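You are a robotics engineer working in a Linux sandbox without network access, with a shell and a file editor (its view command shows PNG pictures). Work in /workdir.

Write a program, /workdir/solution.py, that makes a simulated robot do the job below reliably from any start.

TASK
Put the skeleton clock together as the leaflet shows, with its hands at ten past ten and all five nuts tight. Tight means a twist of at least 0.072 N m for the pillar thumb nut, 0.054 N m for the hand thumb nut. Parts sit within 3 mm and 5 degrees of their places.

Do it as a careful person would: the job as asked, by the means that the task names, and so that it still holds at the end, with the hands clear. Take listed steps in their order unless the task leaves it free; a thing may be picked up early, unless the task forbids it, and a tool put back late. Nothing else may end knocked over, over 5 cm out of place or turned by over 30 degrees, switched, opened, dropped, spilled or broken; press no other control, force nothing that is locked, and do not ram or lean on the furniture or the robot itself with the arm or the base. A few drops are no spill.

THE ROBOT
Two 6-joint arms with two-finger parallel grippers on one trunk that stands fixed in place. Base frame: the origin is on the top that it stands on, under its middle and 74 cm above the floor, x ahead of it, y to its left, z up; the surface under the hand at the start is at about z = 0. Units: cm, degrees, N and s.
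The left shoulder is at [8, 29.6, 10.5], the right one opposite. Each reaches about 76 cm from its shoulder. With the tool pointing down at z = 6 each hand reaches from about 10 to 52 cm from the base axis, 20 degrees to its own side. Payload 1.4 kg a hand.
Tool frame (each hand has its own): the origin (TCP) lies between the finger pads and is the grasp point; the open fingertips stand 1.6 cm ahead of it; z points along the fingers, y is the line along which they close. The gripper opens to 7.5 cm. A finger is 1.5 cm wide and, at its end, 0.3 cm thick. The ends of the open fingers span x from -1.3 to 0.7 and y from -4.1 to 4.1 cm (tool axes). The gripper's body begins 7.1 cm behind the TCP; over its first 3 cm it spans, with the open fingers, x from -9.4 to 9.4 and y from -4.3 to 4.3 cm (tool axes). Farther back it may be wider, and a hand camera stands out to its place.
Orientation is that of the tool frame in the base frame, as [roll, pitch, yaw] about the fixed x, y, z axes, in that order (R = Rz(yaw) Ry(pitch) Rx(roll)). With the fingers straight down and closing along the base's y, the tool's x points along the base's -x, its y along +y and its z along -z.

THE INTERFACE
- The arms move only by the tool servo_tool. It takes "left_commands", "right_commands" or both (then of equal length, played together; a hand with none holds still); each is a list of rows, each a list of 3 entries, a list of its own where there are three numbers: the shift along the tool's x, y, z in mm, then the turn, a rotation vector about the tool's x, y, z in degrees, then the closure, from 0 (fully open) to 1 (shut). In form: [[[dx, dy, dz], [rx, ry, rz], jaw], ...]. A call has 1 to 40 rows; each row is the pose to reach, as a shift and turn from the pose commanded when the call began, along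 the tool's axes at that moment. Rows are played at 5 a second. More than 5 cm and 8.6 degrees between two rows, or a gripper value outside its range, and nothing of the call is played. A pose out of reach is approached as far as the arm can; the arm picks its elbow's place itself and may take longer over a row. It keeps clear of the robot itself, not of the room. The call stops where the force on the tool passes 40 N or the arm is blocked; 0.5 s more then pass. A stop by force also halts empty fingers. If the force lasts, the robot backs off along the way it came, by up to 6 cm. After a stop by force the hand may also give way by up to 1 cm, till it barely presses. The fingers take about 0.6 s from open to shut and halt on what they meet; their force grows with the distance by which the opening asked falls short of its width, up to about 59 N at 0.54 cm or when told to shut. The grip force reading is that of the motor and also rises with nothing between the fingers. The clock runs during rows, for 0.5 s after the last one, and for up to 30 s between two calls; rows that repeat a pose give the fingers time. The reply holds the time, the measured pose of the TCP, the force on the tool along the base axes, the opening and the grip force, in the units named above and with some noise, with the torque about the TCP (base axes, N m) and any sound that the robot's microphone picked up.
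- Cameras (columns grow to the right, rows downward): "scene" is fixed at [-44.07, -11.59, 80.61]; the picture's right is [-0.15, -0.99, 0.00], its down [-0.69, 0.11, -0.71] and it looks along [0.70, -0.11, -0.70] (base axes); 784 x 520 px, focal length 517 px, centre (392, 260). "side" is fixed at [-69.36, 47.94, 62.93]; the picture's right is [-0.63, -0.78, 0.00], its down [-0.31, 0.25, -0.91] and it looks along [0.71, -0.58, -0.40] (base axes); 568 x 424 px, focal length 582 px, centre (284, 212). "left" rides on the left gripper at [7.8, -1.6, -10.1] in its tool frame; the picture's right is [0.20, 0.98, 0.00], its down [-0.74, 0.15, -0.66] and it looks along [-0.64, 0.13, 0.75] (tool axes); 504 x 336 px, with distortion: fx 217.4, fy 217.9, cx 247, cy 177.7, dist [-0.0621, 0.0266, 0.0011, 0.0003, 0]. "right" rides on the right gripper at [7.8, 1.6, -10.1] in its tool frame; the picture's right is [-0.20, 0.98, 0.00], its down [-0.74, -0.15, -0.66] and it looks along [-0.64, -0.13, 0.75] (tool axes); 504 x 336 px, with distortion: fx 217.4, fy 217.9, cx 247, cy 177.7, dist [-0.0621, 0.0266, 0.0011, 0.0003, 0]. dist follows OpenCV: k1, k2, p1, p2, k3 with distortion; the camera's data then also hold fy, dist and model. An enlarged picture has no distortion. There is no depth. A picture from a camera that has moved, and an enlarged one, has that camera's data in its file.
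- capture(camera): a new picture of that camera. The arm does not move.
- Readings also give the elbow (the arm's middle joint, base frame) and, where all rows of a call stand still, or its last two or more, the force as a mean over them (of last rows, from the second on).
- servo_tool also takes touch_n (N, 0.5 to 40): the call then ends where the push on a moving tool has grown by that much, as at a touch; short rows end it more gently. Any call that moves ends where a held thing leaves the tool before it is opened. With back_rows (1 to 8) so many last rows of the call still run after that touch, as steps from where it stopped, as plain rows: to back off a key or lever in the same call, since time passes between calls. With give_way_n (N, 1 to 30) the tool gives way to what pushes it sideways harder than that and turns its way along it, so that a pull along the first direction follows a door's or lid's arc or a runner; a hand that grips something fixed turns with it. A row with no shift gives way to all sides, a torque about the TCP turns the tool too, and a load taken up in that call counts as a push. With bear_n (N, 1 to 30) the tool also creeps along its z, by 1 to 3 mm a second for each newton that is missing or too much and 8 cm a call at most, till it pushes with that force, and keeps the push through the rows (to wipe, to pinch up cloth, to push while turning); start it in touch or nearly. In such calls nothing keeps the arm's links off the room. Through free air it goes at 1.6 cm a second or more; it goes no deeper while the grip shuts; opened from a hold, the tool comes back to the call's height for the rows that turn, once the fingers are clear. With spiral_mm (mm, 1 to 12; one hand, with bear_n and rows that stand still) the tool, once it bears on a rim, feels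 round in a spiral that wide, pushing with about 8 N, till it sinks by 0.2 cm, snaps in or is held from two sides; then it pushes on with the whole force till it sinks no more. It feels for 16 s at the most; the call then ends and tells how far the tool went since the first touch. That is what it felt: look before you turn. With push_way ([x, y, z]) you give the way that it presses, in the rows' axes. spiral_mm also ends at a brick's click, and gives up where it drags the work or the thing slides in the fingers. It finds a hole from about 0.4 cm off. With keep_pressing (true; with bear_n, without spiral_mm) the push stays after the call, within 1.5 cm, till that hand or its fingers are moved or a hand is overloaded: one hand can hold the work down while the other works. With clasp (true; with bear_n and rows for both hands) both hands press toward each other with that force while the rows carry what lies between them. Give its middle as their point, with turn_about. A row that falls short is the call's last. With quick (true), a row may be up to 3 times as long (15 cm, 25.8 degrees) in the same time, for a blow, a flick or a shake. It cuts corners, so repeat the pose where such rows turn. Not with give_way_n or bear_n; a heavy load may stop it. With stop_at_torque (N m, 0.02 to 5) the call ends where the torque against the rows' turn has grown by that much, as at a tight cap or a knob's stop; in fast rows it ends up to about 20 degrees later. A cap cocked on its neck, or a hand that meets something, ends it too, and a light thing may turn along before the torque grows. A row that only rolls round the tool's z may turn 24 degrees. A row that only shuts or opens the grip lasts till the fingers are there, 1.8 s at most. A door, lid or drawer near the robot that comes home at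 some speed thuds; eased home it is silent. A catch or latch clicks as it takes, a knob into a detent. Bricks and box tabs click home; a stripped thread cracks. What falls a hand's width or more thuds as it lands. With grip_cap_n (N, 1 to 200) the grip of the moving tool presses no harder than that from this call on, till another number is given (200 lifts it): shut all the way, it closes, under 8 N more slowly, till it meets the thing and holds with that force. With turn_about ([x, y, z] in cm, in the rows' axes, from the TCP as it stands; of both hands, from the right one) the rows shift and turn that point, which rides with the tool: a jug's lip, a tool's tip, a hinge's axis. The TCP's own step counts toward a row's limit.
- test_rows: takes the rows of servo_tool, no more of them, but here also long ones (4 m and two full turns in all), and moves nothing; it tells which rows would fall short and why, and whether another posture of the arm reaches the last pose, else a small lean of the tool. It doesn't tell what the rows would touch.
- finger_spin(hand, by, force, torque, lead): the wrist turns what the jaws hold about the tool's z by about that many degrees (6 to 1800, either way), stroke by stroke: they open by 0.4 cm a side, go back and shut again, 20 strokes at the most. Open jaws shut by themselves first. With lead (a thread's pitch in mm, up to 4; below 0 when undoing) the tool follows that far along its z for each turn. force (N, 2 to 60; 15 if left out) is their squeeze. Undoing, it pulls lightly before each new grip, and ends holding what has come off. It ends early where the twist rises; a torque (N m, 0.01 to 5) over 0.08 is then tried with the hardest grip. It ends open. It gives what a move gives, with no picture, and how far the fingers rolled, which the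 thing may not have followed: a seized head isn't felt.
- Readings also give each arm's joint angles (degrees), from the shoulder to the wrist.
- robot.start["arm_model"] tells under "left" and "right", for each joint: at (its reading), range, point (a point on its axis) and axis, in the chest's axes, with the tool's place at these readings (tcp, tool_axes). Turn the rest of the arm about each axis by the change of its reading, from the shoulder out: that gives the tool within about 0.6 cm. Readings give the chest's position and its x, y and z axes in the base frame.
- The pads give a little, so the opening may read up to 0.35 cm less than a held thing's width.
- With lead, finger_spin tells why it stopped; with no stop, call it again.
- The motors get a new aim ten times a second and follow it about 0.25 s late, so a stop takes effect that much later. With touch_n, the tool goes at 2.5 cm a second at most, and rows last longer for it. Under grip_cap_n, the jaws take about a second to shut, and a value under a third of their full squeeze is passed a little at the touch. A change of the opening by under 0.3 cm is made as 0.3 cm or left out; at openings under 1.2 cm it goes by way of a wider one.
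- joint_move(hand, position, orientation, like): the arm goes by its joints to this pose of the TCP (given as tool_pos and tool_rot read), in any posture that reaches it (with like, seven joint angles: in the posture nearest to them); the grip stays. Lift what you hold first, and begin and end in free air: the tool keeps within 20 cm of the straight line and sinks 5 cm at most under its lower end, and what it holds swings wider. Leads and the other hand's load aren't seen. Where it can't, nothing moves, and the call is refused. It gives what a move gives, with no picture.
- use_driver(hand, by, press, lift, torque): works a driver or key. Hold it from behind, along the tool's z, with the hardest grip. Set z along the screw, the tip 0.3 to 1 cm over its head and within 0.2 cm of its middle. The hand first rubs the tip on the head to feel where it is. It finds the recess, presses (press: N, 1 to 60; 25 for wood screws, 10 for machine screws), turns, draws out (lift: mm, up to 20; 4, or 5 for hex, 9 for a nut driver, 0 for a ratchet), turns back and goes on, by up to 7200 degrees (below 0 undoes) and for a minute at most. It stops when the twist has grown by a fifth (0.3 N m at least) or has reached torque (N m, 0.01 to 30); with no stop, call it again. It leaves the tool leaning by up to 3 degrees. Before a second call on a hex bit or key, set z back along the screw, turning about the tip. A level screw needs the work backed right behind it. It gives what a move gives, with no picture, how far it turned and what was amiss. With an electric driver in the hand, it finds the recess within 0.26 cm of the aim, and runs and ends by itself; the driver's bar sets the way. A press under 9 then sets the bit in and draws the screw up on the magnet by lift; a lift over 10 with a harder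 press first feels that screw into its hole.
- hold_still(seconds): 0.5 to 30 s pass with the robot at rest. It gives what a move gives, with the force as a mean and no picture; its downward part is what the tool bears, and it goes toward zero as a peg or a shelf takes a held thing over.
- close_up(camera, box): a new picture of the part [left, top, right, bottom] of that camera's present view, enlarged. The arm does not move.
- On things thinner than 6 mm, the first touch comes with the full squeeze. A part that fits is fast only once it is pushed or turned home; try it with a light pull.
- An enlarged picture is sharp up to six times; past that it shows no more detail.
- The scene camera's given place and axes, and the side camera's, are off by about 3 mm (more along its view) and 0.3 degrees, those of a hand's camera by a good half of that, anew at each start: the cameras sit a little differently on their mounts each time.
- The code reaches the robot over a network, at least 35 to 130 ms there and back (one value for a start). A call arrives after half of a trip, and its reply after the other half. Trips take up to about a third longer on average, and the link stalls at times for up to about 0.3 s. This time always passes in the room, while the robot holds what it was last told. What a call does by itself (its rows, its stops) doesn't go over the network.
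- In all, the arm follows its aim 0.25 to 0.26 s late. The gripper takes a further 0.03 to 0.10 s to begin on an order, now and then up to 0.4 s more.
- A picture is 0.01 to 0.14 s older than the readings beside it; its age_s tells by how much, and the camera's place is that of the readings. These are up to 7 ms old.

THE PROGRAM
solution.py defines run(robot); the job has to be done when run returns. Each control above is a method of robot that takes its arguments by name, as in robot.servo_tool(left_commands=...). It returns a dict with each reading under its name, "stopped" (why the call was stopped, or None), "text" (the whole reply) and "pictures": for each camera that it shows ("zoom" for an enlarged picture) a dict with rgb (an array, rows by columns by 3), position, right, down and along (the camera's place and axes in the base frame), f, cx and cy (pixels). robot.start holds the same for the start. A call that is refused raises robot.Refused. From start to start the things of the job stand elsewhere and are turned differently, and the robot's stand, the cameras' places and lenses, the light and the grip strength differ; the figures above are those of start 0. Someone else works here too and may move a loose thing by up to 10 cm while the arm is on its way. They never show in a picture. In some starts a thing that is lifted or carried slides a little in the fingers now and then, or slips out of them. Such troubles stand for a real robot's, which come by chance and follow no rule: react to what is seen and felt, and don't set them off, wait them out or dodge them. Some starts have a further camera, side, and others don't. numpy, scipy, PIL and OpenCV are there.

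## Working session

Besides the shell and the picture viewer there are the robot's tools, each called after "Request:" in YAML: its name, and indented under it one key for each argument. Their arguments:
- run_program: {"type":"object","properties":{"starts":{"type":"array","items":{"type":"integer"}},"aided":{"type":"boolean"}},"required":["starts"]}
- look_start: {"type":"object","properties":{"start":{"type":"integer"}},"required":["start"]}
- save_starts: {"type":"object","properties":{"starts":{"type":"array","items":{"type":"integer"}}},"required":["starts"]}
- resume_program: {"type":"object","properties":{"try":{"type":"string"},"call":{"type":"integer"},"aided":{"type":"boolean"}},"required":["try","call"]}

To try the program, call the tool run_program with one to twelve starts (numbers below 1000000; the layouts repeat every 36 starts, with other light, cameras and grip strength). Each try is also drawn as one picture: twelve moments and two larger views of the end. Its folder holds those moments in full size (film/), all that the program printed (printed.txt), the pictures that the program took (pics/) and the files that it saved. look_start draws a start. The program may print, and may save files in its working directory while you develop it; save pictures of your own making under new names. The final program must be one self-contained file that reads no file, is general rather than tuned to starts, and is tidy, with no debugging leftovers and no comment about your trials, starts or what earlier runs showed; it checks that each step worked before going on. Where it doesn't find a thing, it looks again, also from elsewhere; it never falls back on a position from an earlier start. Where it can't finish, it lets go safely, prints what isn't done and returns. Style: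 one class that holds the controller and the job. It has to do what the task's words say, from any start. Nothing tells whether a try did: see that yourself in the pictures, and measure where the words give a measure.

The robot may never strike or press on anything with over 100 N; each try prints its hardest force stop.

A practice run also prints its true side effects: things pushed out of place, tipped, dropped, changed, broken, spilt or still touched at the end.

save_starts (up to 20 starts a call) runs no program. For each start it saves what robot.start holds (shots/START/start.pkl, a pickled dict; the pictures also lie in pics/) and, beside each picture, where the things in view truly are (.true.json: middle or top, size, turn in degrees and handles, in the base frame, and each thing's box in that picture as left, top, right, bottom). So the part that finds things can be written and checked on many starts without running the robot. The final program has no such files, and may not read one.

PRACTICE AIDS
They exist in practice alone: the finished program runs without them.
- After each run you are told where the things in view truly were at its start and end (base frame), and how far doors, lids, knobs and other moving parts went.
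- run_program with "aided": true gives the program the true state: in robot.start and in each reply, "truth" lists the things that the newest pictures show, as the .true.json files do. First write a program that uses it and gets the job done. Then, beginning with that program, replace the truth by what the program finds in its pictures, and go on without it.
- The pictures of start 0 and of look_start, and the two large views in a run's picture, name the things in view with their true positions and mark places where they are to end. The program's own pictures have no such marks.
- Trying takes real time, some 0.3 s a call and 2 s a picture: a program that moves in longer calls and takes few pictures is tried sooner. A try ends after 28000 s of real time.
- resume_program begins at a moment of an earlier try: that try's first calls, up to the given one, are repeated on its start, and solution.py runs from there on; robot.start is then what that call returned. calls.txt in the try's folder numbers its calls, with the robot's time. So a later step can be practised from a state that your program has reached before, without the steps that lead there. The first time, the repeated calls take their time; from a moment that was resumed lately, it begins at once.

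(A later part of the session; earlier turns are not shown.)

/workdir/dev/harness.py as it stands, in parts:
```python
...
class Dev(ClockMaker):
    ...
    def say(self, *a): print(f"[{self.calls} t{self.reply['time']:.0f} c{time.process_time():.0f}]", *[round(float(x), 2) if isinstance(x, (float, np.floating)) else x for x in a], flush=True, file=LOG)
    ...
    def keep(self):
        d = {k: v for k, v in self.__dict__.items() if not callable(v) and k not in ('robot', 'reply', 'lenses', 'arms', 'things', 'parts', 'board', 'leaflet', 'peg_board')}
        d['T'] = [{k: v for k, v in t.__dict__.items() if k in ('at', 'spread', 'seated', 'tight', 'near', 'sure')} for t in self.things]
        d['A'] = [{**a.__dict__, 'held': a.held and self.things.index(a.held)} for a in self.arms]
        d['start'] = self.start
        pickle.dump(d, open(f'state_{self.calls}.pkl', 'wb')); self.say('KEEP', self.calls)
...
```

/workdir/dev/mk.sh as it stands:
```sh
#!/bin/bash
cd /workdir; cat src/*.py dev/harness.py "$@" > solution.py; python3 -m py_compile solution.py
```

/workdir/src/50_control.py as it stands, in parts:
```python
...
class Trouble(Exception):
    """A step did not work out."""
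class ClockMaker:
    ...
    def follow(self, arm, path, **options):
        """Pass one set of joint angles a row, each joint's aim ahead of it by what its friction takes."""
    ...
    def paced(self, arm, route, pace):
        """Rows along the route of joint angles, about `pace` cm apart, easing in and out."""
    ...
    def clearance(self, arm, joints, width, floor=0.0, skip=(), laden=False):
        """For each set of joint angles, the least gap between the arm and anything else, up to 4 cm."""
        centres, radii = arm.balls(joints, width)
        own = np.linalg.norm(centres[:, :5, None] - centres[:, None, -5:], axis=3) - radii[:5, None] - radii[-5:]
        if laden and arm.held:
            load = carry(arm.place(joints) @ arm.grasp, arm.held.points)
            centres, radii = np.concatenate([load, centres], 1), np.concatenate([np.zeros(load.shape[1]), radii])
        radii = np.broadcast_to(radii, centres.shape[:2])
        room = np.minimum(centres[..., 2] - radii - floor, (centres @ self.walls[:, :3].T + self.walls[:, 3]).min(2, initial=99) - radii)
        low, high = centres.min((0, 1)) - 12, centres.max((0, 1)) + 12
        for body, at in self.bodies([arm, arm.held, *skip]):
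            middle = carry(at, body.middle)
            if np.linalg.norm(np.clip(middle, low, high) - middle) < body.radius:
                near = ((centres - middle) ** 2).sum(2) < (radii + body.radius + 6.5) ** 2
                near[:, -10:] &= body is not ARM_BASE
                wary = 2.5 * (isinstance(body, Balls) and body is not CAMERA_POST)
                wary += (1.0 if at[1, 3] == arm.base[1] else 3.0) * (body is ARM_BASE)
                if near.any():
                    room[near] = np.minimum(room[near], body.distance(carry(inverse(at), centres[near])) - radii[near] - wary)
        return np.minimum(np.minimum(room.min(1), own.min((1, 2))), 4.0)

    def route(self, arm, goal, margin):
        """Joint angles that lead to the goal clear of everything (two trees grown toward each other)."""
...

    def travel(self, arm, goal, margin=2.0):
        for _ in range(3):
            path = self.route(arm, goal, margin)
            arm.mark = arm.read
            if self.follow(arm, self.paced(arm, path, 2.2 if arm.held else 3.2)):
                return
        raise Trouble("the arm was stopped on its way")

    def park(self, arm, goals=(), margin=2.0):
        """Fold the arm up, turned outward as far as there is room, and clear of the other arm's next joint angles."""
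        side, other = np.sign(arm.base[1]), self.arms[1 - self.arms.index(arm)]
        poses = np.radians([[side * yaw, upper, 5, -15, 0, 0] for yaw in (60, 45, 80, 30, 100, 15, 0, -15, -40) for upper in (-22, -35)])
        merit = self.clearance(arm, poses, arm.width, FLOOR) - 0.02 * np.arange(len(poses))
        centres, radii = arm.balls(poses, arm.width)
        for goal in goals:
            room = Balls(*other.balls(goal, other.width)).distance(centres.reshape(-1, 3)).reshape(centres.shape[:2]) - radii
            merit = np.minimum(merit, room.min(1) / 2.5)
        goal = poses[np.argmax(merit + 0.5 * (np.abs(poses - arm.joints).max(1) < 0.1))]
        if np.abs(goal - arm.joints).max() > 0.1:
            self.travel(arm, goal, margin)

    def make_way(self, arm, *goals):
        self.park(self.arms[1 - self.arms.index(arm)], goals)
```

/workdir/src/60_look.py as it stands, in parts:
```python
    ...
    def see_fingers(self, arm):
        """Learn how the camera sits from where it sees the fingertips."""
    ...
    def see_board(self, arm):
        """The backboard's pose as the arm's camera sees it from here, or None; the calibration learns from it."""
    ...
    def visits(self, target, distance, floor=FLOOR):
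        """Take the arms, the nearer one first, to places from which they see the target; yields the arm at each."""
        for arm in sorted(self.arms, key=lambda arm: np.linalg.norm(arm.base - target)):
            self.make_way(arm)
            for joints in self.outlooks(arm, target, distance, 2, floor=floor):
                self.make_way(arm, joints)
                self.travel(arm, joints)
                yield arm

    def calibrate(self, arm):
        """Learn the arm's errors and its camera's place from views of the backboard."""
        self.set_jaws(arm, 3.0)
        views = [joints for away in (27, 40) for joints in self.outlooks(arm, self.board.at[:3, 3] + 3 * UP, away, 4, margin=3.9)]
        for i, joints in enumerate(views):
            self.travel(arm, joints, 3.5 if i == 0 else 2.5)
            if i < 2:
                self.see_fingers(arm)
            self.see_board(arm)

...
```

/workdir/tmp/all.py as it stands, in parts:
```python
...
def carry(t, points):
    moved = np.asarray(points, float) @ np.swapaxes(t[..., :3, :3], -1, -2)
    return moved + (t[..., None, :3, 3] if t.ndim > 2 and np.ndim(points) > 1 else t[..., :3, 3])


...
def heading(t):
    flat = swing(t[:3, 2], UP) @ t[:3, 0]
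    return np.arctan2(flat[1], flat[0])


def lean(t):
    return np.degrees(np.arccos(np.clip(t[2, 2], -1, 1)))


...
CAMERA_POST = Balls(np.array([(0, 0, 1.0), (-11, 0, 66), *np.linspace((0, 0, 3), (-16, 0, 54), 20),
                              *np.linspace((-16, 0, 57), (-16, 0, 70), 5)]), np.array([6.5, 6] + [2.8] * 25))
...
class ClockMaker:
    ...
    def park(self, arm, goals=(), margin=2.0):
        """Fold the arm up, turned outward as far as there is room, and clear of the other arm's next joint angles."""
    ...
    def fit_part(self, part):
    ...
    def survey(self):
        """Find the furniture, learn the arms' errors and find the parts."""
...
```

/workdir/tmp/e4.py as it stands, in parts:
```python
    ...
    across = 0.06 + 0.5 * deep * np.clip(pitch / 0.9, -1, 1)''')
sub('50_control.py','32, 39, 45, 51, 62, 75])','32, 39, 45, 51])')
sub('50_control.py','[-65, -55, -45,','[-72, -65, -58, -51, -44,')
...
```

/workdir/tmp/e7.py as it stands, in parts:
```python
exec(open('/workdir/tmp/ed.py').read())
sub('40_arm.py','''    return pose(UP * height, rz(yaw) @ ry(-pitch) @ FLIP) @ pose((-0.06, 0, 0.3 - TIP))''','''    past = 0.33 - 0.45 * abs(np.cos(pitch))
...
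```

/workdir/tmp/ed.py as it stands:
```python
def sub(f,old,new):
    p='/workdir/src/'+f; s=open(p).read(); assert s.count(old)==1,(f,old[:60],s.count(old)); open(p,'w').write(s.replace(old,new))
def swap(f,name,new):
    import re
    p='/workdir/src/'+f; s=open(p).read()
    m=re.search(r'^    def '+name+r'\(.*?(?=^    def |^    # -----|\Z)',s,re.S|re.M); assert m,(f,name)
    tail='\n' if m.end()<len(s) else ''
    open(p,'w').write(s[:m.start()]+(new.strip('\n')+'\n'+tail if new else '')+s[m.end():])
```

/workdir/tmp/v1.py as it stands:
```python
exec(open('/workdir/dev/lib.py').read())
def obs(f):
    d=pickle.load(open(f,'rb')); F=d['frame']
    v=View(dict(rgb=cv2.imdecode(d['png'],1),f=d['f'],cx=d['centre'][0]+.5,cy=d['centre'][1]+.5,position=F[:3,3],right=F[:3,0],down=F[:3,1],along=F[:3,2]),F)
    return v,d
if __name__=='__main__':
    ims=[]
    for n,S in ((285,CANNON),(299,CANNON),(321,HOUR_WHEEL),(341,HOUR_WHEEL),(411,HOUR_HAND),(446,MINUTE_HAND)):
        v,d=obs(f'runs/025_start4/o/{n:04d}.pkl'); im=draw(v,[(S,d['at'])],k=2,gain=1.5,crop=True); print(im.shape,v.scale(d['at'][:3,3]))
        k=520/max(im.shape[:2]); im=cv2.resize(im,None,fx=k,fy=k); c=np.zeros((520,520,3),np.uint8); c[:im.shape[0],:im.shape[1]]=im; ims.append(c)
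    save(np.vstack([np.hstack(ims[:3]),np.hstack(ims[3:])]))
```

```bash
cd /workdir; tail -3 tmp/pl0.txt; ls runs | tail -12; ls runs/036_start33 | head -40
```

```text
30 23 l240/0 l235/0 l235/0 l235/0 hour hand:1 l235/0
32 18 r240/0 r230/0 r235/0 r240/0 r240/0
34 14 l235/0 r245/0 r240/0 r235/0 r235/0
034_start7
035_start20
035_start3
035_start33
036_start0
036_start16
036_start26
036_start3
036_start33
036_start5
036_start6
036_start7
b
calls.txt
film
film.png
log.txt
o
pics
printed.txt
q
solution.py
state_1025.pkl
state_1063.pkl
state_1113.pkl
state_1141.pkl
state_144.pkl
state_179.pkl
state_214.pkl
state_243.pkl
state_276.pkl
state_311.pkl
state_348.pkl
state_466.pkl
state_579.pkl
state_716.pkl
state_841.pkl
state_944.pkl
state_982.pkl
```

```bash
cd /workdir && tail -2 runs/036_start33/log.txt; du -sh runs; df -h . | tail -1; cat > dev/p7.py <<'EOF'
@guard
def run(robot):
    c=Dev(robot); c.limit=1900; c.survey(); c.keep()
    for p in c.parts: c.say(p.name,None if p.at is None else (carry(p.at,p.solid.middle),round(lean(p.at)),round(np.degrees(heading(p.at)))))
    print('missing',[p.name for p in c.parts if p.at is None])
    for p in c.parts:
        if 'pillar' in p.name: continue
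        if p.twist: p.tight=True
        c.fit_part(p); c.keep()
    for a in c.arms: c.park(a)
EOF
dev/mk.sh dev/p7.py; ls STOP 2>/dev/null
```

```text
                                                                           ^^^^^^^^^^^^^^^^^^
TimeoutError
4.7G	runs
/dev/vda        252G  6.5G   75G   9% /
```

Request:
run_program:
  starts: [0,3,5,6,7,16,26]

```text
start 0: the program ran to its end; ended at 245 s after 204 calls; force stops 0; side effects: none; picture: runs/037_start0/film.png
truly, at the start (base frame, cm): clock backboard middle [35.7, -25.7, 6.3], turned -41.0 degrees; mainspring barrel middle [25.8, -7.1, 2.4], turned -145.0 degrees; large clock wheel middle [-0.1, -15.2, 1.8], turned 16.0 degrees; copper clock wheel middle [-7.3, -8.5, 1.9], turned -47.0 degrees; escape wheel middle [24.2, -40.3, 2.2], turned -174.0 degrees; clock anchor middle [40.8, -12.2, 2.2], turned -20.0 degrees; clock front plate middle [46.1, -41.5, 1.2], turned -49.0 degrees; cannon pinion middle [18.2, 0.6, 2.4], turned -7.0 degrees; minute wheel middle [22.4, 8.0, 0.7], turned 151.0 degrees; hour wheel middle [36.6, -3.7, 1.1], turned 110.0 degrees; clock dial middle [38.2, -58.6, 1.3], turned -166.0 degrees; hour hand middle [68.3, -47.9, 0.4], turned -175.0 degrees; minute hand middle [74.3, -27.3, 0.4], turned -1.0 degrees; pillar thumb nut middle [53.7, -35.0, 0.5], turned 143.0 degrees; pillar thumb nut middle [53.5, -27.2, 0.5], turned 26.0 degrees; pillar thumb nut middle [61.0, -41.2, 0.5], turned 29.0 degrees
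truly, at the end (base frame, cm): clock backboard middle [35.7, -25.7, 6.3], turned -41.0 degrees; mainspring barrel middle [32.7, -24.2, 4.0], turned 113.0 degrees; large clock wheel middle [-0.1, -15.2, 1.8], turned 16.0 degrees; copper clock wheel middle [-7.3, -8.5, 1.9], turned -47.0 degrees; escape wheel middle [24.2, -40.3, 2.2], turned -174.0 degrees; clock anchor middle [40.8, -12.2, 2.2], turned -20.0 degrees; clock front plate middle [46.1, -41.5, 1.2], turned -49.0 degrees; cannon pinion middle [18.2, 0.6, 2.4], turned -7.0 degrees; minute wheel middle [22.4, 8.0, 0.7], turned 151.0 degrees; hour wheel middle [36.6, -3.7, 1.1], turned 110.0 degrees; clock dial middle [38.2, -58.6, 1.3], turned -166.0 degrees; hour hand middle [68.3, -47.9, 0.4], turned -175.0 degrees; minute hand middle [74.3, -27.3, 0.4], turned -1.0 degrees; pillar thumb nut middle [53.7, -35.0, 0.5], turned 143.0 degrees; pillar thumb nut middle [53.5, -27.2, 0.5], turned 26.0 degrees; wheel peg board middle [18.6, -6.9, 1.0], turned -45.0 degrees
missing []
FAILED PicklingError("Can't pickle <class '<run_path>.Arm'>: import of module '<run_path>' failed") ['run:1912', 'run:1980', 'keep:1944']

start 3: the program ran to its end; ended at 256 s after 201 calls; force stops 0; side effects: none; picture: runs/037_start3/film.png
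truly, at the start (base frame, cm): clock backboard middle [25.5, -8.1, 6.3], turned 5.0 degrees; mainspring barrel middle [43.1, 29.3, 2.2], turned 163.0 degrees; large clock wheel middle [26.6, 10.1, 2.8], turned -64.0 degrees; copper clock wheel middle [46.8, 19.3, 1.9], turned -85.0 degrees; escape wheel middle [7.8, 15.3, 2.2], turned -150.0 degrees; clock anchor middle [18.0, 33.2, 2.2], turned -9.0 degrees; clock front plate middle [29.4, -30.1, 1.2], turned -76.0 degrees; cannon pinion middle [38.2, -11.2, 1.4], turned 73.0 degrees; minute wheel middle [13.9, 21.3, 0.7], turned 140.0 degrees; hour wheel middle [13.3, 7.6, 1.1], turned -15.0 degrees; clock dial middle [18.9, -48.0, 1.3], turned -40.0 degrees; hour hand middle [50.3, -47.2, 0.4], turned -31.0 degrees; minute hand middle [39.3, -53.8, 0.4], turned -10.0 degrees; pillar thumb nut middle [48.9, -17.1, 0.5], turned 130.0 degrees; pillar thumb nut middle [47.5, -10.4, 0.5], turned -172.0 degrees; pillar thumb nut middle [45.0, -21.2, 0.5], turned -151.0 degrees
truly, at the end (base frame, cm): clock backboard middle [25.5, -8.1, 6.3], turned 5.0 degrees; mainspring barrel middle [22.3, -9.2, 4.0], turned -42.0 degrees; large clock wheel middle [26.6, 10.1, 2.8], turned -63.0 degrees; copper clock wheel middle [46.8, 19.3, 1.9], turned -85.0 degrees; escape wheel middle [7.8, 15.3, 2.2], turned -150.0 degrees; clock anchor middle [18.0, 33.2, 2.2], turned -9.0 degrees; clock front plate middle [29.4, -30.1, 1.2], turned -76.0 degrees; cannon pinion middle [38.2, -11.2, 1.4], turned 73.0 degrees; minute wheel middle [13.9, 21.3, 0.7], turned 140.0 degrees; hour wheel middle [13.3, 7.6, 1.1], turned -15.0 degrees; clock dial middle [18.9, -48.0, 1.3], turned -40.0 degrees; hour hand middle [50.3, -47.2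, 0.4], turned -31.0 degrees; minute hand middle [39.3, -53.8, 0.4], turned -10.0 degrees; pillar thumb nut middle [48.9, -17.1, 0.5], turned 130.0 degrees; pillar thumb nut middle [47.5, -10.4, 0.5], turned -172.0 degrees; pillar thumb nut middle [41.7, -30.9, 0.5], turned -112.0 degrees
missing []
FAILED PicklingError("Can't pickle <class '<run_path>.Arm'>: import of module '<run_path>' failed") ['run:1912', 'run:1980', 'keep:1944']

start 5: the program ran to its end; ended at 289 s after 231 calls; force stops 0; side effects: none; picture: runs/037_start5/film.png
truly, at the start (base frame, cm): clock backboard middle [29.8, -8.2, 6.3], turned -88.0 degrees; mainspring barrel middle [15.4, -15.2, 1.4], turned 112.0 degrees; large clock wheel middle [41.2, 9.1, 2.8], turned 121.0 degrees; copper clock wheel middle [48.8, 7.2, 2.9], turned -20.0 degrees; escape wheel middle [53.5, 27.4, 1.1], turned -96.0 degrees; clock anchor middle [39.1, 33.1, 2.2], turned -115.0 degrees; clock front plate middle [28.4, -28.3, 1.2], turned -94.0 degrees; cannon pinion middle [43.3, -4.0, 1.4], turned -108.0 degrees; minute wheel middle [49.3, 14.9, 1.7], turned -54.0 degrees; hour wheel middle [15.0, 13.9, 1.1], turned 170.0 degrees; clock dial middle [18.7, -44.5, 1.3], turned 14.0 degrees; hour hand middle [32.2, -50.4, 0.4], turned -101.0 degrees; minute hand middle [40.3, -36.9, 0.4], turned -58.0 degrees; pillar thumb nut middle [42.7, -17.5, 0.5], turned -19.0 degrees; pillar thumb nut middle [48.5, -25.4, 0.5], turned -107.0 degrees; pillar thumb nut middle [44.0, -25.3, 0.5], turned -135.0 degrees
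truly, at the end (base frame, cm): clock backboard middle [29.8, -8.2, 6.3], turned -88.0 degrees; mainspring barrel middle [28.9, -5.1, 4.0], turned 158.0 degrees; large clock wheel middle [41.2, 9.1, 2.8], turned 121.0 degrees; copper clock wheel middle [48.8, 7.2, 2.9], turned -20.0 degrees; escape wheel middle [53.5, 27.4, 1.1], turned -96.0 degrees; clock anchor middle [39.1, 33.1, 2.2], turned -115.0 degrees; clock front plate middle [28.4, -28.3, 1.2], turned -94.0 degrees; cannon pinion middle [43.3, -4.0, 1.4], turned -108.0 degrees; minute wheel middle [49.3, 14.9, 1.7], turned -54.0 degrees; hour wheel middle [15.0, 13.9, 1.1], turned 170.0 degrees; clock dial middle [18.7, -44.5, 1.3], turned 14.0 degrees; hour hand middle [32.2, -50.4, 0.4], turned -101.0 degrees; minute hand middle [40.3, -36.9, 0.4], turned -58.0 degrees; pillar thumb nut middle [42.7, -17.5, 0.5], turned -19.0 degrees; pillar thumb nut middle [48.5, -25.4, 0.5], turned -107.0 degrees; pillar thumb nut middle [44.0, -25.3, 0.5], turned -135.0 degrees
missing []
FAILED PicklingError("Can't pickle <class '<run_path>.Arm'>: import of module '<run_path>' failed") ['run:1912', 'run:1980', 'keep:1944']

start 6: the program ran to its end; ended at 235 s after 193 calls; force stops 0; side effects: none; picture: runs/037_start6/film.png
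truly, at the start (base frame, cm): clock backboard middle [22.5, -16.7, 6.3], turned -160.0 degrees; mainspring barrel middle [14.4, 16.5, 1.4], turned -107.0 degrees; large clock wheel middle [35.2, 0.6, 2.8], turned -91.0 degrees; copper clock wheel middle [21.6, -1.6, 1.9], turned 118.0 degrees; escape wheel middle [36.4, 20.6, 3.2], turned -172.0 degrees; clock anchor middle [44.4, -10.4, 2.2], turned 154.0 degrees; clock front plate middle [28.6, -35.0, 1.2], turned 8.0 degrees; cannon pinion middle [50.4, 8.4, 0.5], turned 103.0 degrees; minute wheel middle [32.6, 6.5, 1.7], turned 79.0 degrees; hour wheel middle [45.6, 19.7, 2.1], turned -64.0 degrees; clock dial middle [13.2, -52.5, 1.3], turned -54.0 degrees; hour hand middle [43.8, -56.4, 0.4], turned 44.0 degrees; minute hand middle [34.9, -62.4, 0.4], turned -111.0 degrees; pillar thumb nut middle [38.4, -19.9, 0.5], turned -171.0 degrees; pillar thumb nut middle [50.9, -41.4, 0.5], turned -28.0 degrees; pillar thumb nut middle [18.0, -30.0, 0.5], turned -56.0 degrees
truly, at the end (base frame, cm): clock backboard middle [22.5, -16.7, 6.3], turned -160.0 degrees; mainspring barrel middle [25.2, -14.9, 4.0], turned -147.0 degrees; large clock wheel middle [35.2, 0.6, 2.8], turned -91.0 degrees; copper clock wheel middle [21.6, -1.6, 1.9], turned 118.0 degrees; escape wheel middle [36.4, 20.6, 3.2], turned -172.0 degrees; clock anchor middle [44.4, -10.4, 2.2], turned 154.0 degrees; clock front plate middle [28.6, -35.0, 1.2], turned 8.0 degrees; cannon pinion middle [50.4, 8.4, 0.5], turned 103.0 degrees; minute wheel middle [32.6, 6.5, 1.7], turned 79.0 degrees; hour wheel middle [45.6, 19.7, 2.1], turned -64.0 degrees; clock dial middle [13.2, -52.5, 1.3], turned -54.0 degrees; hour hand middle [43.8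, -56.4, 0.4], turned 44.0 degrees; minute hand middle [34.9, -62.4, 0.4], turned -111.0 degrees; pillar thumb nut middle [38.4, -19.9, 0.5], turned -171.0 degrees; pillar thumb nut middle [50.9, -41.4, 0.5], turned -28.0 degrees; pillar thumb nut middle [18.0, -30.0, 0.5], turned -56.0 degrees
missing []
FAILED PicklingError("Can't pickle <class '<run_path>.Arm'>: import of module '<run_path>' failed") ['run:1912', 'run:1980', 'keep:1944']

start 7: the program ran to its end; ended at 228 s after 190 calls; force stops 0; side effects: none; picture: runs/037_start7/film.png
truly, at the start (base frame, cm): clock backboard middle [22.0, 23.3, 6.3], turned 93.0 degrees; mainspring barrel middle [36.8, 43.7, 2.4], turned -110.0 degrees; large clock wheel middle [7.5, 47.1, 1.8], turned 19.0 degrees; copper clock wheel middle [39.5, 54.5, 2.9], turned -29.0 degrees; escape wheel middle [41.6, 30.3, 2.2], turned -59.0 degrees; clock anchor middle [47.3, 57.0, 3.2], turned 43.0 degrees; clock front plate middle [35.6, 6.4, 1.2], turned 7.0 degrees; cannon pinion middle [34.6, 58.2, 2.4], turned 75.0 degrees; minute wheel middle [34.1, 16.2, 0.7], turned 127.0 degrees; hour wheel middle [24.1, 47.8, 1.7], turned 45.0 degrees; clock dial middle [20.7, -10.6, 1.3], turned -178.0 degrees; hour hand middle [33.0, -15.1, 0.4], turned -63.0 degrees; minute hand middle [41.7, -9.7, 0.4], turned 101.0 degrees; pillar thumb nut middle [42.2, 24.7, 0.5], turned 12.0 degrees; pillar thumb nut middle [47.0, 20.7, 0.5], turned -149.0 degrees; pillar thumb nut middle [45.6, -2.3, 0.5], turned 169.0 degrees
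truly, at the end (base frame, cm): clock backboard middle [22.0, 23.3, 6.3], turned 93.0 degrees; mainspring barrel middle [22.9, 20.2, 4.0], turned 178.0 degrees; large clock wheel middle [7.5, 47.1, 1.8], turned 19.0 degrees; copper clock wheel middle [39.5, 54.5, 2.9], turned -29.0 degrees; escape wheel middle [41.6, 30.3, 2.2], turned -59.0 degrees; clock anchor middle [47.3, 57.0, 3.2], turned 43.0 degrees; clock front plate middle [35.6, 6.4, 1.2], turned 7.0 degrees; cannon pinion middle [34.6, 58.2, 2.4], turned 75.0 degrees; minute wheel middle [34.1, 16.2, 0.7], turned 127.0 degrees; hour wheel middle [24.1, 47.8, 1.7], turned 45.0 degrees; clock dial middle [20.7, -10.6, 1.3], turned -178.0 degrees; hour hand middle [33.0, -15.1, 0.4], turned -63.0 degrees; minute hand middle [41.7, -9.7, 0.4], turned 101.0 degrees; pillar thumb nut middle [42.2, 24.7, 0.5], turned 12.0 degrees; pillar thumb nut middle [47.0, 20.7, 0.5], turned -149.0 degrees; pillar thumb nut middle [45.6, -2.3, 0.5], turned 169.0 degrees
missing []
FAILED PicklingError("Can't pickle <class '<run_path>.Arm'>: import of module '<run_path>' failed") ['run:1912', 'run:1980', 'keep:1944']

start 16: the program ran to its end; ended at 209 s after 196 calls; force stops 0; side effects: none; picture: runs/037_start16/film.png
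truly, at the start (base frame, cm): clock backboard middle [39.0, 2.5, 6.3], turned -86.0 degrees; mainspring barrel middle [21.3, 26.4, 2.1], turned -119.0 degrees; large clock wheel middle [28.2, 48.4, 1.8], turned 0.0 degrees; copper clock wheel middle [22.3, 1.6, 1.9], turned -17.0 degrees; escape wheel middle [43.1, 28.9, 3.2], turned 107.0 degrees; clock anchor middle [12.2, 0.0, 2.2], turned -93.0 degrees; clock front plate middle [31.1, -17.8, 1.2], turned -82.0 degrees; cannon pinion middle [56.8, 25.0, 1.4], turned 19.0 degrees; minute wheel middle [32.2, 16.1, 1.7], turned -91.0 degrees; hour wheel middle [47.8, 16.6, 1.1], turned -109.0 degrees; clock dial middle [29.3, -34.0, 1.3], turned -105.0 degrees; hour hand middle [54.8, -41.8, 0.4], turned 116.0 degrees; minute hand middle [31.9, -45.6, 0.4], turned 83.0 degrees; pillar thumb nut middle [42.7, -17.8, 0.5], turned -130.0 degrees; pillar thumb nut middle [43.5, -13.3, 0.5], turned 32.0 degrees; pillar thumb nut middle [39.5, -27.6, 0.5], turned 161.0 degrees
truly, at the end (base frame, cm): clock backboard middle [39.0, 2.5, 6.3], turned -86.0 degrees; mainspring barrel middle [21.3, 26.4, 2.1], turned -119.0 degrees; large clock wheel middle [28.2, 48.4, 1.8], turned 0.0 degrees; copper clock wheel middle [22.3, 1.6, 1.9], turned -17.0 degrees; escape wheel middle [43.1, 28.9, 3.2], turned 107.0 degrees; clock anchor middle [12.2, 0.0, 2.2], turned -93.0 degrees; clock front plate middle [31.1, -17.8, 1.2], turned -82.0 degrees; cannon pinion middle [56.8, 25.0, 1.4], turned 19.0 degrees; minute wheel middle [32.2, 16.1, 1.7], turned -91.0 degrees; hour wheel middle [47.8, 16.6, 1.1], turned -109.0 degrees; clock dial middle [29.3, -34.0, 1.3], turned -105.0 degrees; hour hand middle [54.8, -41.8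, 0.4], turned 116.0 degrees; wheel peg board middle [33.3, 27.0, 1.0], turned -90.0 degrees
FAILED Trouble('the arm was stopped on its way') ['survey:1904', 'search:1437', 'travel:1013']

start 26: the program ran to its end; ended at 219 s after 173 calls; force stops 0; side effects: none; picture: runs/037_start26/film.png
truly, at the start (base frame, cm): clock backboard middle [40.2, 3.0, 6.3], turned -171.0 degrees; mainspring barrel middle [11.7, 2.6, 1.4], turned 149.0 degrees; large clock wheel middle [21.5, 41.6, 1.8], turned -105.0 degrees; copper clock wheel middle [21.3, 15.6, 2.9], turned -165.0 degrees; escape wheel middle [21.8, 3.5, 2.2], turned -84.0 degrees; clock anchor middle [31.1, 19.8, 3.2], turned -143.0 degrees; clock front plate middle [25.5, -19.3, 1.2], turned -98.0 degrees; cannon pinion middle [29.3, 43.0, 1.4], turned -16.0 degrees; minute wheel middle [16.8, 23.3, 1.4], turned -143.0 degrees; hour wheel middle [38.6, 22.5, 2.1], turned -110.0 degrees; clock dial middle [24.3, -40.4, 1.3], turned 13.0 degrees; hour hand middle [35.9, -33.1, 0.4], turned -121.0 degrees; minute hand middle [56.9, -40.5, 0.4], turned -162.0 degrees; pillar thumb nut middle [45.2, -8.5, 0.5], turned 103.0 degrees; pillar thumb nut middle [42.8, -12.9, 0.5], turned -2.0 degrees; pillar thumb nut middle [49.3, -10.2, 0.5], turned -172.0 degrees
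truly, at the end (base frame, cm): clock backboard middle [40.2, 3.0, 6.3], turned -171.0 degrees; mainspring barrel middle [43.2, 4.3, 4.0], turned -141.0 degrees; large clock wheel middle [21.5, 41.6, 1.8], turned -105.0 degrees; copper clock wheel middle [21.3, 15.6, 2.9], turned -165.0 degrees; escape wheel middle [21.8, 3.5, 2.2], turned -84.0 degrees; clock anchor middle [31.1, 19.8, 3.2], turned -143.0 degrees; clock front plate middle [25.5, -19.3, 1.2], turned -98.0 degrees; cannon pinion middle [29.3, 43.0, 1.4], turned -16.0 degrees; minute wheel middle [16.8, 23.3, 1.4], turned -143.0 degrees; hour wheel middle [38.6, 22.5, 2.1], turned -110.0 degrees; clock dial middle [24.3, -40.4, 1.3], turned 13.0 degrees; hour hand middle [35.9, -33.1, 0.4], turned -121.0 degrees; minute hand middle [56.9, -40.5, 0.4], turned -162.0 degrees; pillar thumb nut middle [45.2, -8.5, 0.5], turned 103.0 degrees; pillar thumb nut middle [42.8, -12.9, 0.5], turned -2.0 degrees; pillar thumb nut middle [49.3, -10.2, 0.5], turned -172.0 degrees
missing []
FAILED PicklingError("Can't pickle <class '<run_path>.Arm'>: import of module '<run_path>' failed") ['run:1912', 'run:1980', 'keep:1944']
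```

```bash
cd /workdir; sed -i "s/'leaflet', 'peg_board')}/'leaflet', 'peg_board', 'aimed', 'shunned')}/" dev/harness.py; grep -n "'aimed'" dev/harness.py | cut -c1-80; grep -v "blob\|  found" runs/037_start16/log.txt | tail -32 | cut -c1-420; for s in 0 3 5 6 7 26; do echo == $s; grep "pick miss\|down miss\|closing\|RESULT\|TROUBLE\|width\|!!" runs/037_start$s/log.txt | cut -c1-200; done
```

```text
36:        d = {k: v for k, v in self.__dict__.items() if not callable(v) and k 
[94 t104 c11]   see leaflet 0.069852309865893 [-1.55 -0.23 -0.16  0.25 -0.18 -2.76]
[116 t121 c20] look left 118.0 724.3 [24.46 -9.54  3.39 -9.66 -2.96 17.39]
[126 t130 c22] look right 143.0 581.44 [-44.4  -23.37  12.87 -22.67  27.96 -40.9 ]
[138 t143 c26] look left 42.07 539.42 [  1.96 -11.19   2.15  -9.43   2.44 -33.3 ]
[139 t143 c27]   see board 0.7003885347395081 [-0.27  0.17 -0.27  0.39  0.1  -0.27]
[140 t143 c27]   see peg board 0.010557718986726753 [ 1.82 -0.04  0.11 -0.02 -0.08  0.11]
[141 t143 c27]   see leaflet 0.021395596203657608 [ 3.05 -0.43  0.24  0.26  0.42 -1.49]
[151 t153 c30] look left 39.03 500.42 [ 60.13 -24.93  28.79 -20.38  -4.44  27.26]
[159 t162 c32] look left 38.04 462.42 [-67.62  18.82 -13.93 -24.06 -16.41  48.61]
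[160 t162 c32]   see board 0.7630442574308798 [-0.27 -0.34 -0.19 -0.41  0.31  0.02]
[161 t162 c32]   see leaflet 0.1860567384459545 [ 2.02 -1.97  0.45  0.23  0.52 -1.97]
[173 t178 c37] look right 42.01 420.45 [-91.12 -29.28  10.43  -7.94   3.85 -40.29]
[181 t188 c39] look right 38.04 382.45 [-25.12  22.22 -36.7   -7.43  -5.77  22.45]
   !! 191 servo_tool None | time: 204.8 left hand out of reach, approached as far as the arm can: row 5 (row 5: the arm would meet the robot's body; short by 1.4 cm and 4.0 degrees) left joints allow a turn about the tool's z of: [0.0, 0.0]
   !! 193 servo_tool None | time: 206.3 left hand out of reach, approached as far as the arm can: row 1 (row 1: the arm would meet the robot's body; short by 0.4 cm and 2.0 degrees) left joints allow a turn about the tool's z of: [0.0, 0.0]
   !! 195 servo_tool None | time: 208.0 left hand out of reach, approached as far as the arm can: row 2 (row 2: the arm would meet the robot's body; short by 0.4 cm and 1.0 degrees) left joints allow a turn about the tool's z of: [0.0, -10.0]
Traceback (most recent call last):
  File "solution.py", line 1912, in run
    try: f(robot); print('done')
         ~^^^^^^^
  File "solution.py", line 1974, in run
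    c=Dev(robot); c.limit=1900; c.survey(); c.keep()
                                ~~~~~~~~^^
  File "solution.py", line 1904, in survey
    self.search(self.parts)
    ~~~~~~~~~~~^^^^^^^^^^^^
  File "solution.py", line 1437, in search
    self.travel(arm, joints)
    ~~~~~~~~~~~^^^^^^^^^^^^^
  File "solution.py", line 1013, in travel
    raise Trouble("the arm was stopped on its way")
<run_path>.Trouble: the arm was stopped on its way
== 0
[158 t193 c36] TROUBLE the barrel is not where it was
[175 t210 c37] pick miss [-0.3   0.2   0.04]
[177 t214 c37] pick miss [-0.   -0.01 -0.04]
[179 t216 c37] down miss [-0.   -0.04 -0.01]
[180 t217 c37] closing moved [ 0.02 -0.06 -0.05]
[180 t217 c37] width 1.1 15.3
[204 t245 c39] RESULT barrel [-0.02  0.01 -0.   -0.03  0.08 -0.  ]
== 3
[168 t209 c37] pick miss [ 0.17  0.15 -0.11]
[170 t213 c37] pick miss [ 0.1  -0.08  0.03]
[172 t215 c37] down miss [ 0.09 -0.1   0.07]
[173 t216 c37] closing moved [0.16 0.04 0.09]
[173 t216 c37] width 1.15 20.9
[201 t255 c39] RESULT barrel [-0.01  0.04  0.03  0.26  0.1   0.  ]
== 5
[197 t247 c42] pick miss [-0.23  0.02  0.17]
[199 t251 c42] pick miss [0.2  0.03 0.2 ]
[201 t255 c42] pick miss [-0.04 -0.04 -0.17]
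[203 t257 c42] down miss [-0.03 -0.03  0.09]
[204 t258 c42] closing moved [ 0.08 -0.03  0.02]
[204 t258 c42] width 1.15 17.7
[231 t288 c43] RESULT barrel [ 0.01 -0.   -0.1   0.01 -0.04  0.  ]
== 6
[164 t201 c39] pick miss [ 0.11 -0.16  0.02]
[166 t205 c39] pick miss [0.03 0.09 0.02]
[168 t207 c39] down miss [ 0.06 -0.01  0.02]
[169 t208 c39] closing moved [ 0.05 -0.14  0.09]
[169 t208 c39] width 1.11 20.7
[193 t235 c41] RESULT barrel [ 0.04  0.01  0.01 -0.07 -0.35  0.  ]
== 7
[164 t196 c50] pick miss [0.03 0.18 0.07]
[166 t200 c50] pick miss [ 0.03 -0.04 -0.09]
[168 t202 c50] down miss [ 0.04 -0.07 -0.03]
[169 t203 c50] closing moved [ 0.12 -0.06  0.07]
[169 t203 c50] width 1.12 33.2
[190 t227 c52] RESULT barrel [ 0.05  0.02 -0.   -0.08  0.02  0.  ]
== 26
[147 t188 c39] pick miss [-0.08  0.02  0.11]
[149 t192 c39] pick miss [ 0.07 -0.04 -0.04]
[151 t194 c39] down miss [ 0.05 -0.05 -0.03]
[152 t195 c39] closing moved [-0.16 -0.07  0.07]
[152 t195 c39] width 1.14 15.0
[173 t218 c40] RESULT barrel [ 0.04 -0.01 -0.05  0.13 -0.03 -0.  ]
```

```bash
cd /workdir && cat dev/off.py; tail -12 runs/037_start16/calls.txt | cut -c1-300; ls runs/037_start16/q | tail -3; ls runs/037_start16/film
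```

```text
exec(open('/workdir/tmp/v1.py').read().split("if __name__")[0])
_h=open('/workdir/dev/harness.py').read().replace("LOG = open('log.txt', 'w') if os.path.basename(os.getcwd()) != 'workdir' else None","LOG=None"); exec(_h)
def state(f):
    d=pickle.load(open(f,'rb')); return Dev.resume(type('R',(),dict(start=d['start'])),f)
allth=pickle.load(open('/workdir/tmp/allth.pkl','rb'))
SOL={p.name:p.solid for p in kit()}
def blob(f):
    v,d=obs(f); v.hidden=[(Balls(*b) if isinstance(b,tuple) else Solid(*b),at) for b,at in d['hidden']]; return v,d
def blobsheet(fs,cols=5,w=300):
    ims=[];L=[]
    for f in fs:
        v,d=blob(f); im=draw(v,[(SOL[d['name']],d['at'])] if d['name'] else [],k=1)
        ims.append(im); L.append(f"{f[-8:-4]} {d['name']} {d['found']:.2f}")
    sheet(ims,'/workdir/tmp/a.png',cols,w,L)
185 188.1 s close_up
186 188.2 s close_up
187 188.8 s close_up
188 190.2 s servo_tool
189 194.6 s servo_tool
190 203.2 s servo_tool
191 204.8 s servo_tool
192 205.6 s joint_move
193 206.3 s servo_tool
194 207.1 s joint_move
195 208.0 s servo_tool
196 208.8 s joint_move
0183.pkl
0184.pkl
0185.pkl
00_0s.png
01_12s.png
02_35s.png
03_46s.png
04_66s.png
05_78s.png
06_98s.png
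07_110s.png
08_132s.png
09_153s.png
10_188s.png
11_209s.png
```

View /workdir/runs/037_start16/film.png

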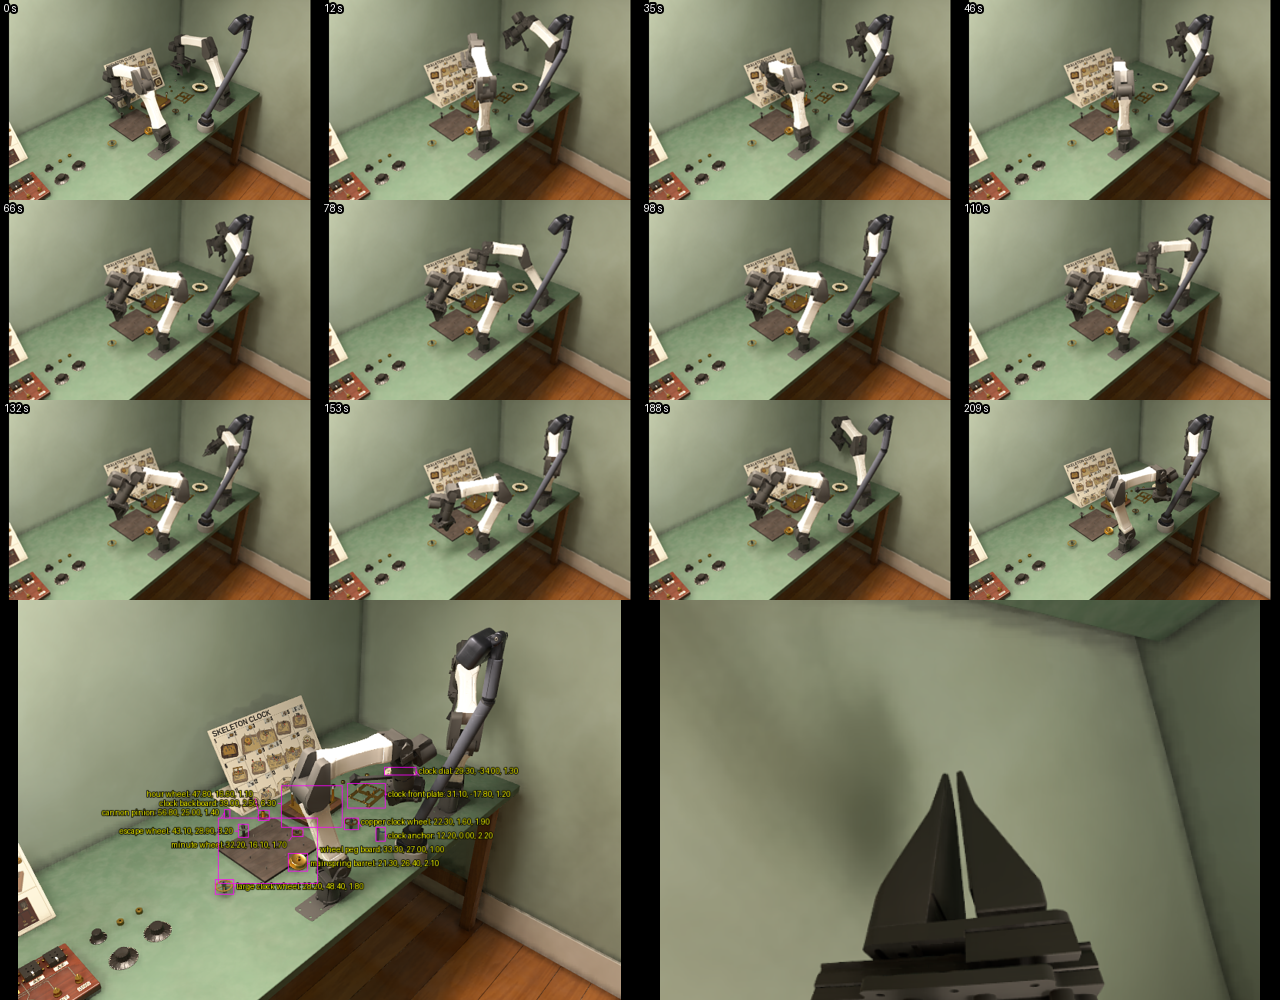

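```bash
cd /workdir && cat tmp/ed.py && cat > tmp/e1.py <<'EOF'
exec(open('/workdir/tmp/ed.py').read())
swap('50_control.py','travel','''    def travel(self, arm, goal, margin=2.0):
        """Go round everything to these joint angles; if stopped, back off and take a wider way."""
        for wider in (0, 1.0, 1.8):
            rows = self.paced(arm, self.route(arm, goal, min(margin + wider, 3.9)), 2.2 if arm.held else 3.2)
            arm.mark = arm.read
            if self.follow(arm, rows):
                return
            passed = np.abs(np.array(rows) - arm.joints).max(1).argmin()
            arm.mark = arm.read
            self.follow(arm, self.paced(arm, [arm.joints, *rows[max(passed - 3, 0):passed + 1][::-1]], 2.0))
        raise Trouble("the arm was stopped on its way")

    def get_to(self, arm, goal, margin=2.0):
        """Clear the way and go to these joint angles; False if the arm doesn't get there."""
        try:
            self.make_way(arm, goal)
            self.travel(arm, goal, margin)
        except Trouble as trouble:
            self.say("TROUBLE on the way", trouble)
            return False
        return True
''')
sub('60_look.py','''                self.make_way(arm, joints)
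                self.travel(arm, joints)
                yield arm''','''                if self.get_to(arm, joints):
                    yield arm''')
sub('60_look.py','''            self.travel(arm, joints, 3.5 if i == 0 else 2.5)
            if i < 2:
                self.see_fingers(arm)
            self.see_board(arm)''','''            if self.get_to(arm, joints, 3.5 if i == 0 else 2.5):
                if i < 2:
                    self.see_fingers(arm)
                self.see_board(arm)''')
sub('65_search.py','''                self.make_way(arm, joints)
                self.travel(arm, joints)
                weights =''','''                if not self.get_to(arm, joints):
                    continue
                weights =''')
sub('50_control.py','''                wary = 2.5 * (isinstance(body, Balls) and body is not CAMERA_POST)
''','''                wary = isinstance(body, Balls) * (1.0 if body is CAMERA_POST else 2.5)
''')
EOF
python3 tmp/e1.py && grep -n "def make_way" -A3 src/50_control.py
```

```text
def sub(f,old,new):
    p='/workdir/src/'+f; s=open(p).read(); assert s.count(old)==1,(f,old[:60],s.count(old)); open(p,'w').write(s.replace(old,new))
def swap(f,name,new):
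    import re
    p='/workdir/src/'+f; s=open(p).read()
    m=re.search(r'^    def '+name+r'\(.*?(?=^    def |^    # -----|\Z)',s,re.S|re.M); assert m,(f,name)
    tail='\n' if m.end()<len(s) else ''
    open(p,'w').write(s[:m.start()]+(new.strip('\n')+'\n'+tail if new else '')+s[m.end():])
240:    def make_way(self, arm, *goals):
241-        self.park(self.arms[1 - self.arms.index(arm)], goals)
```

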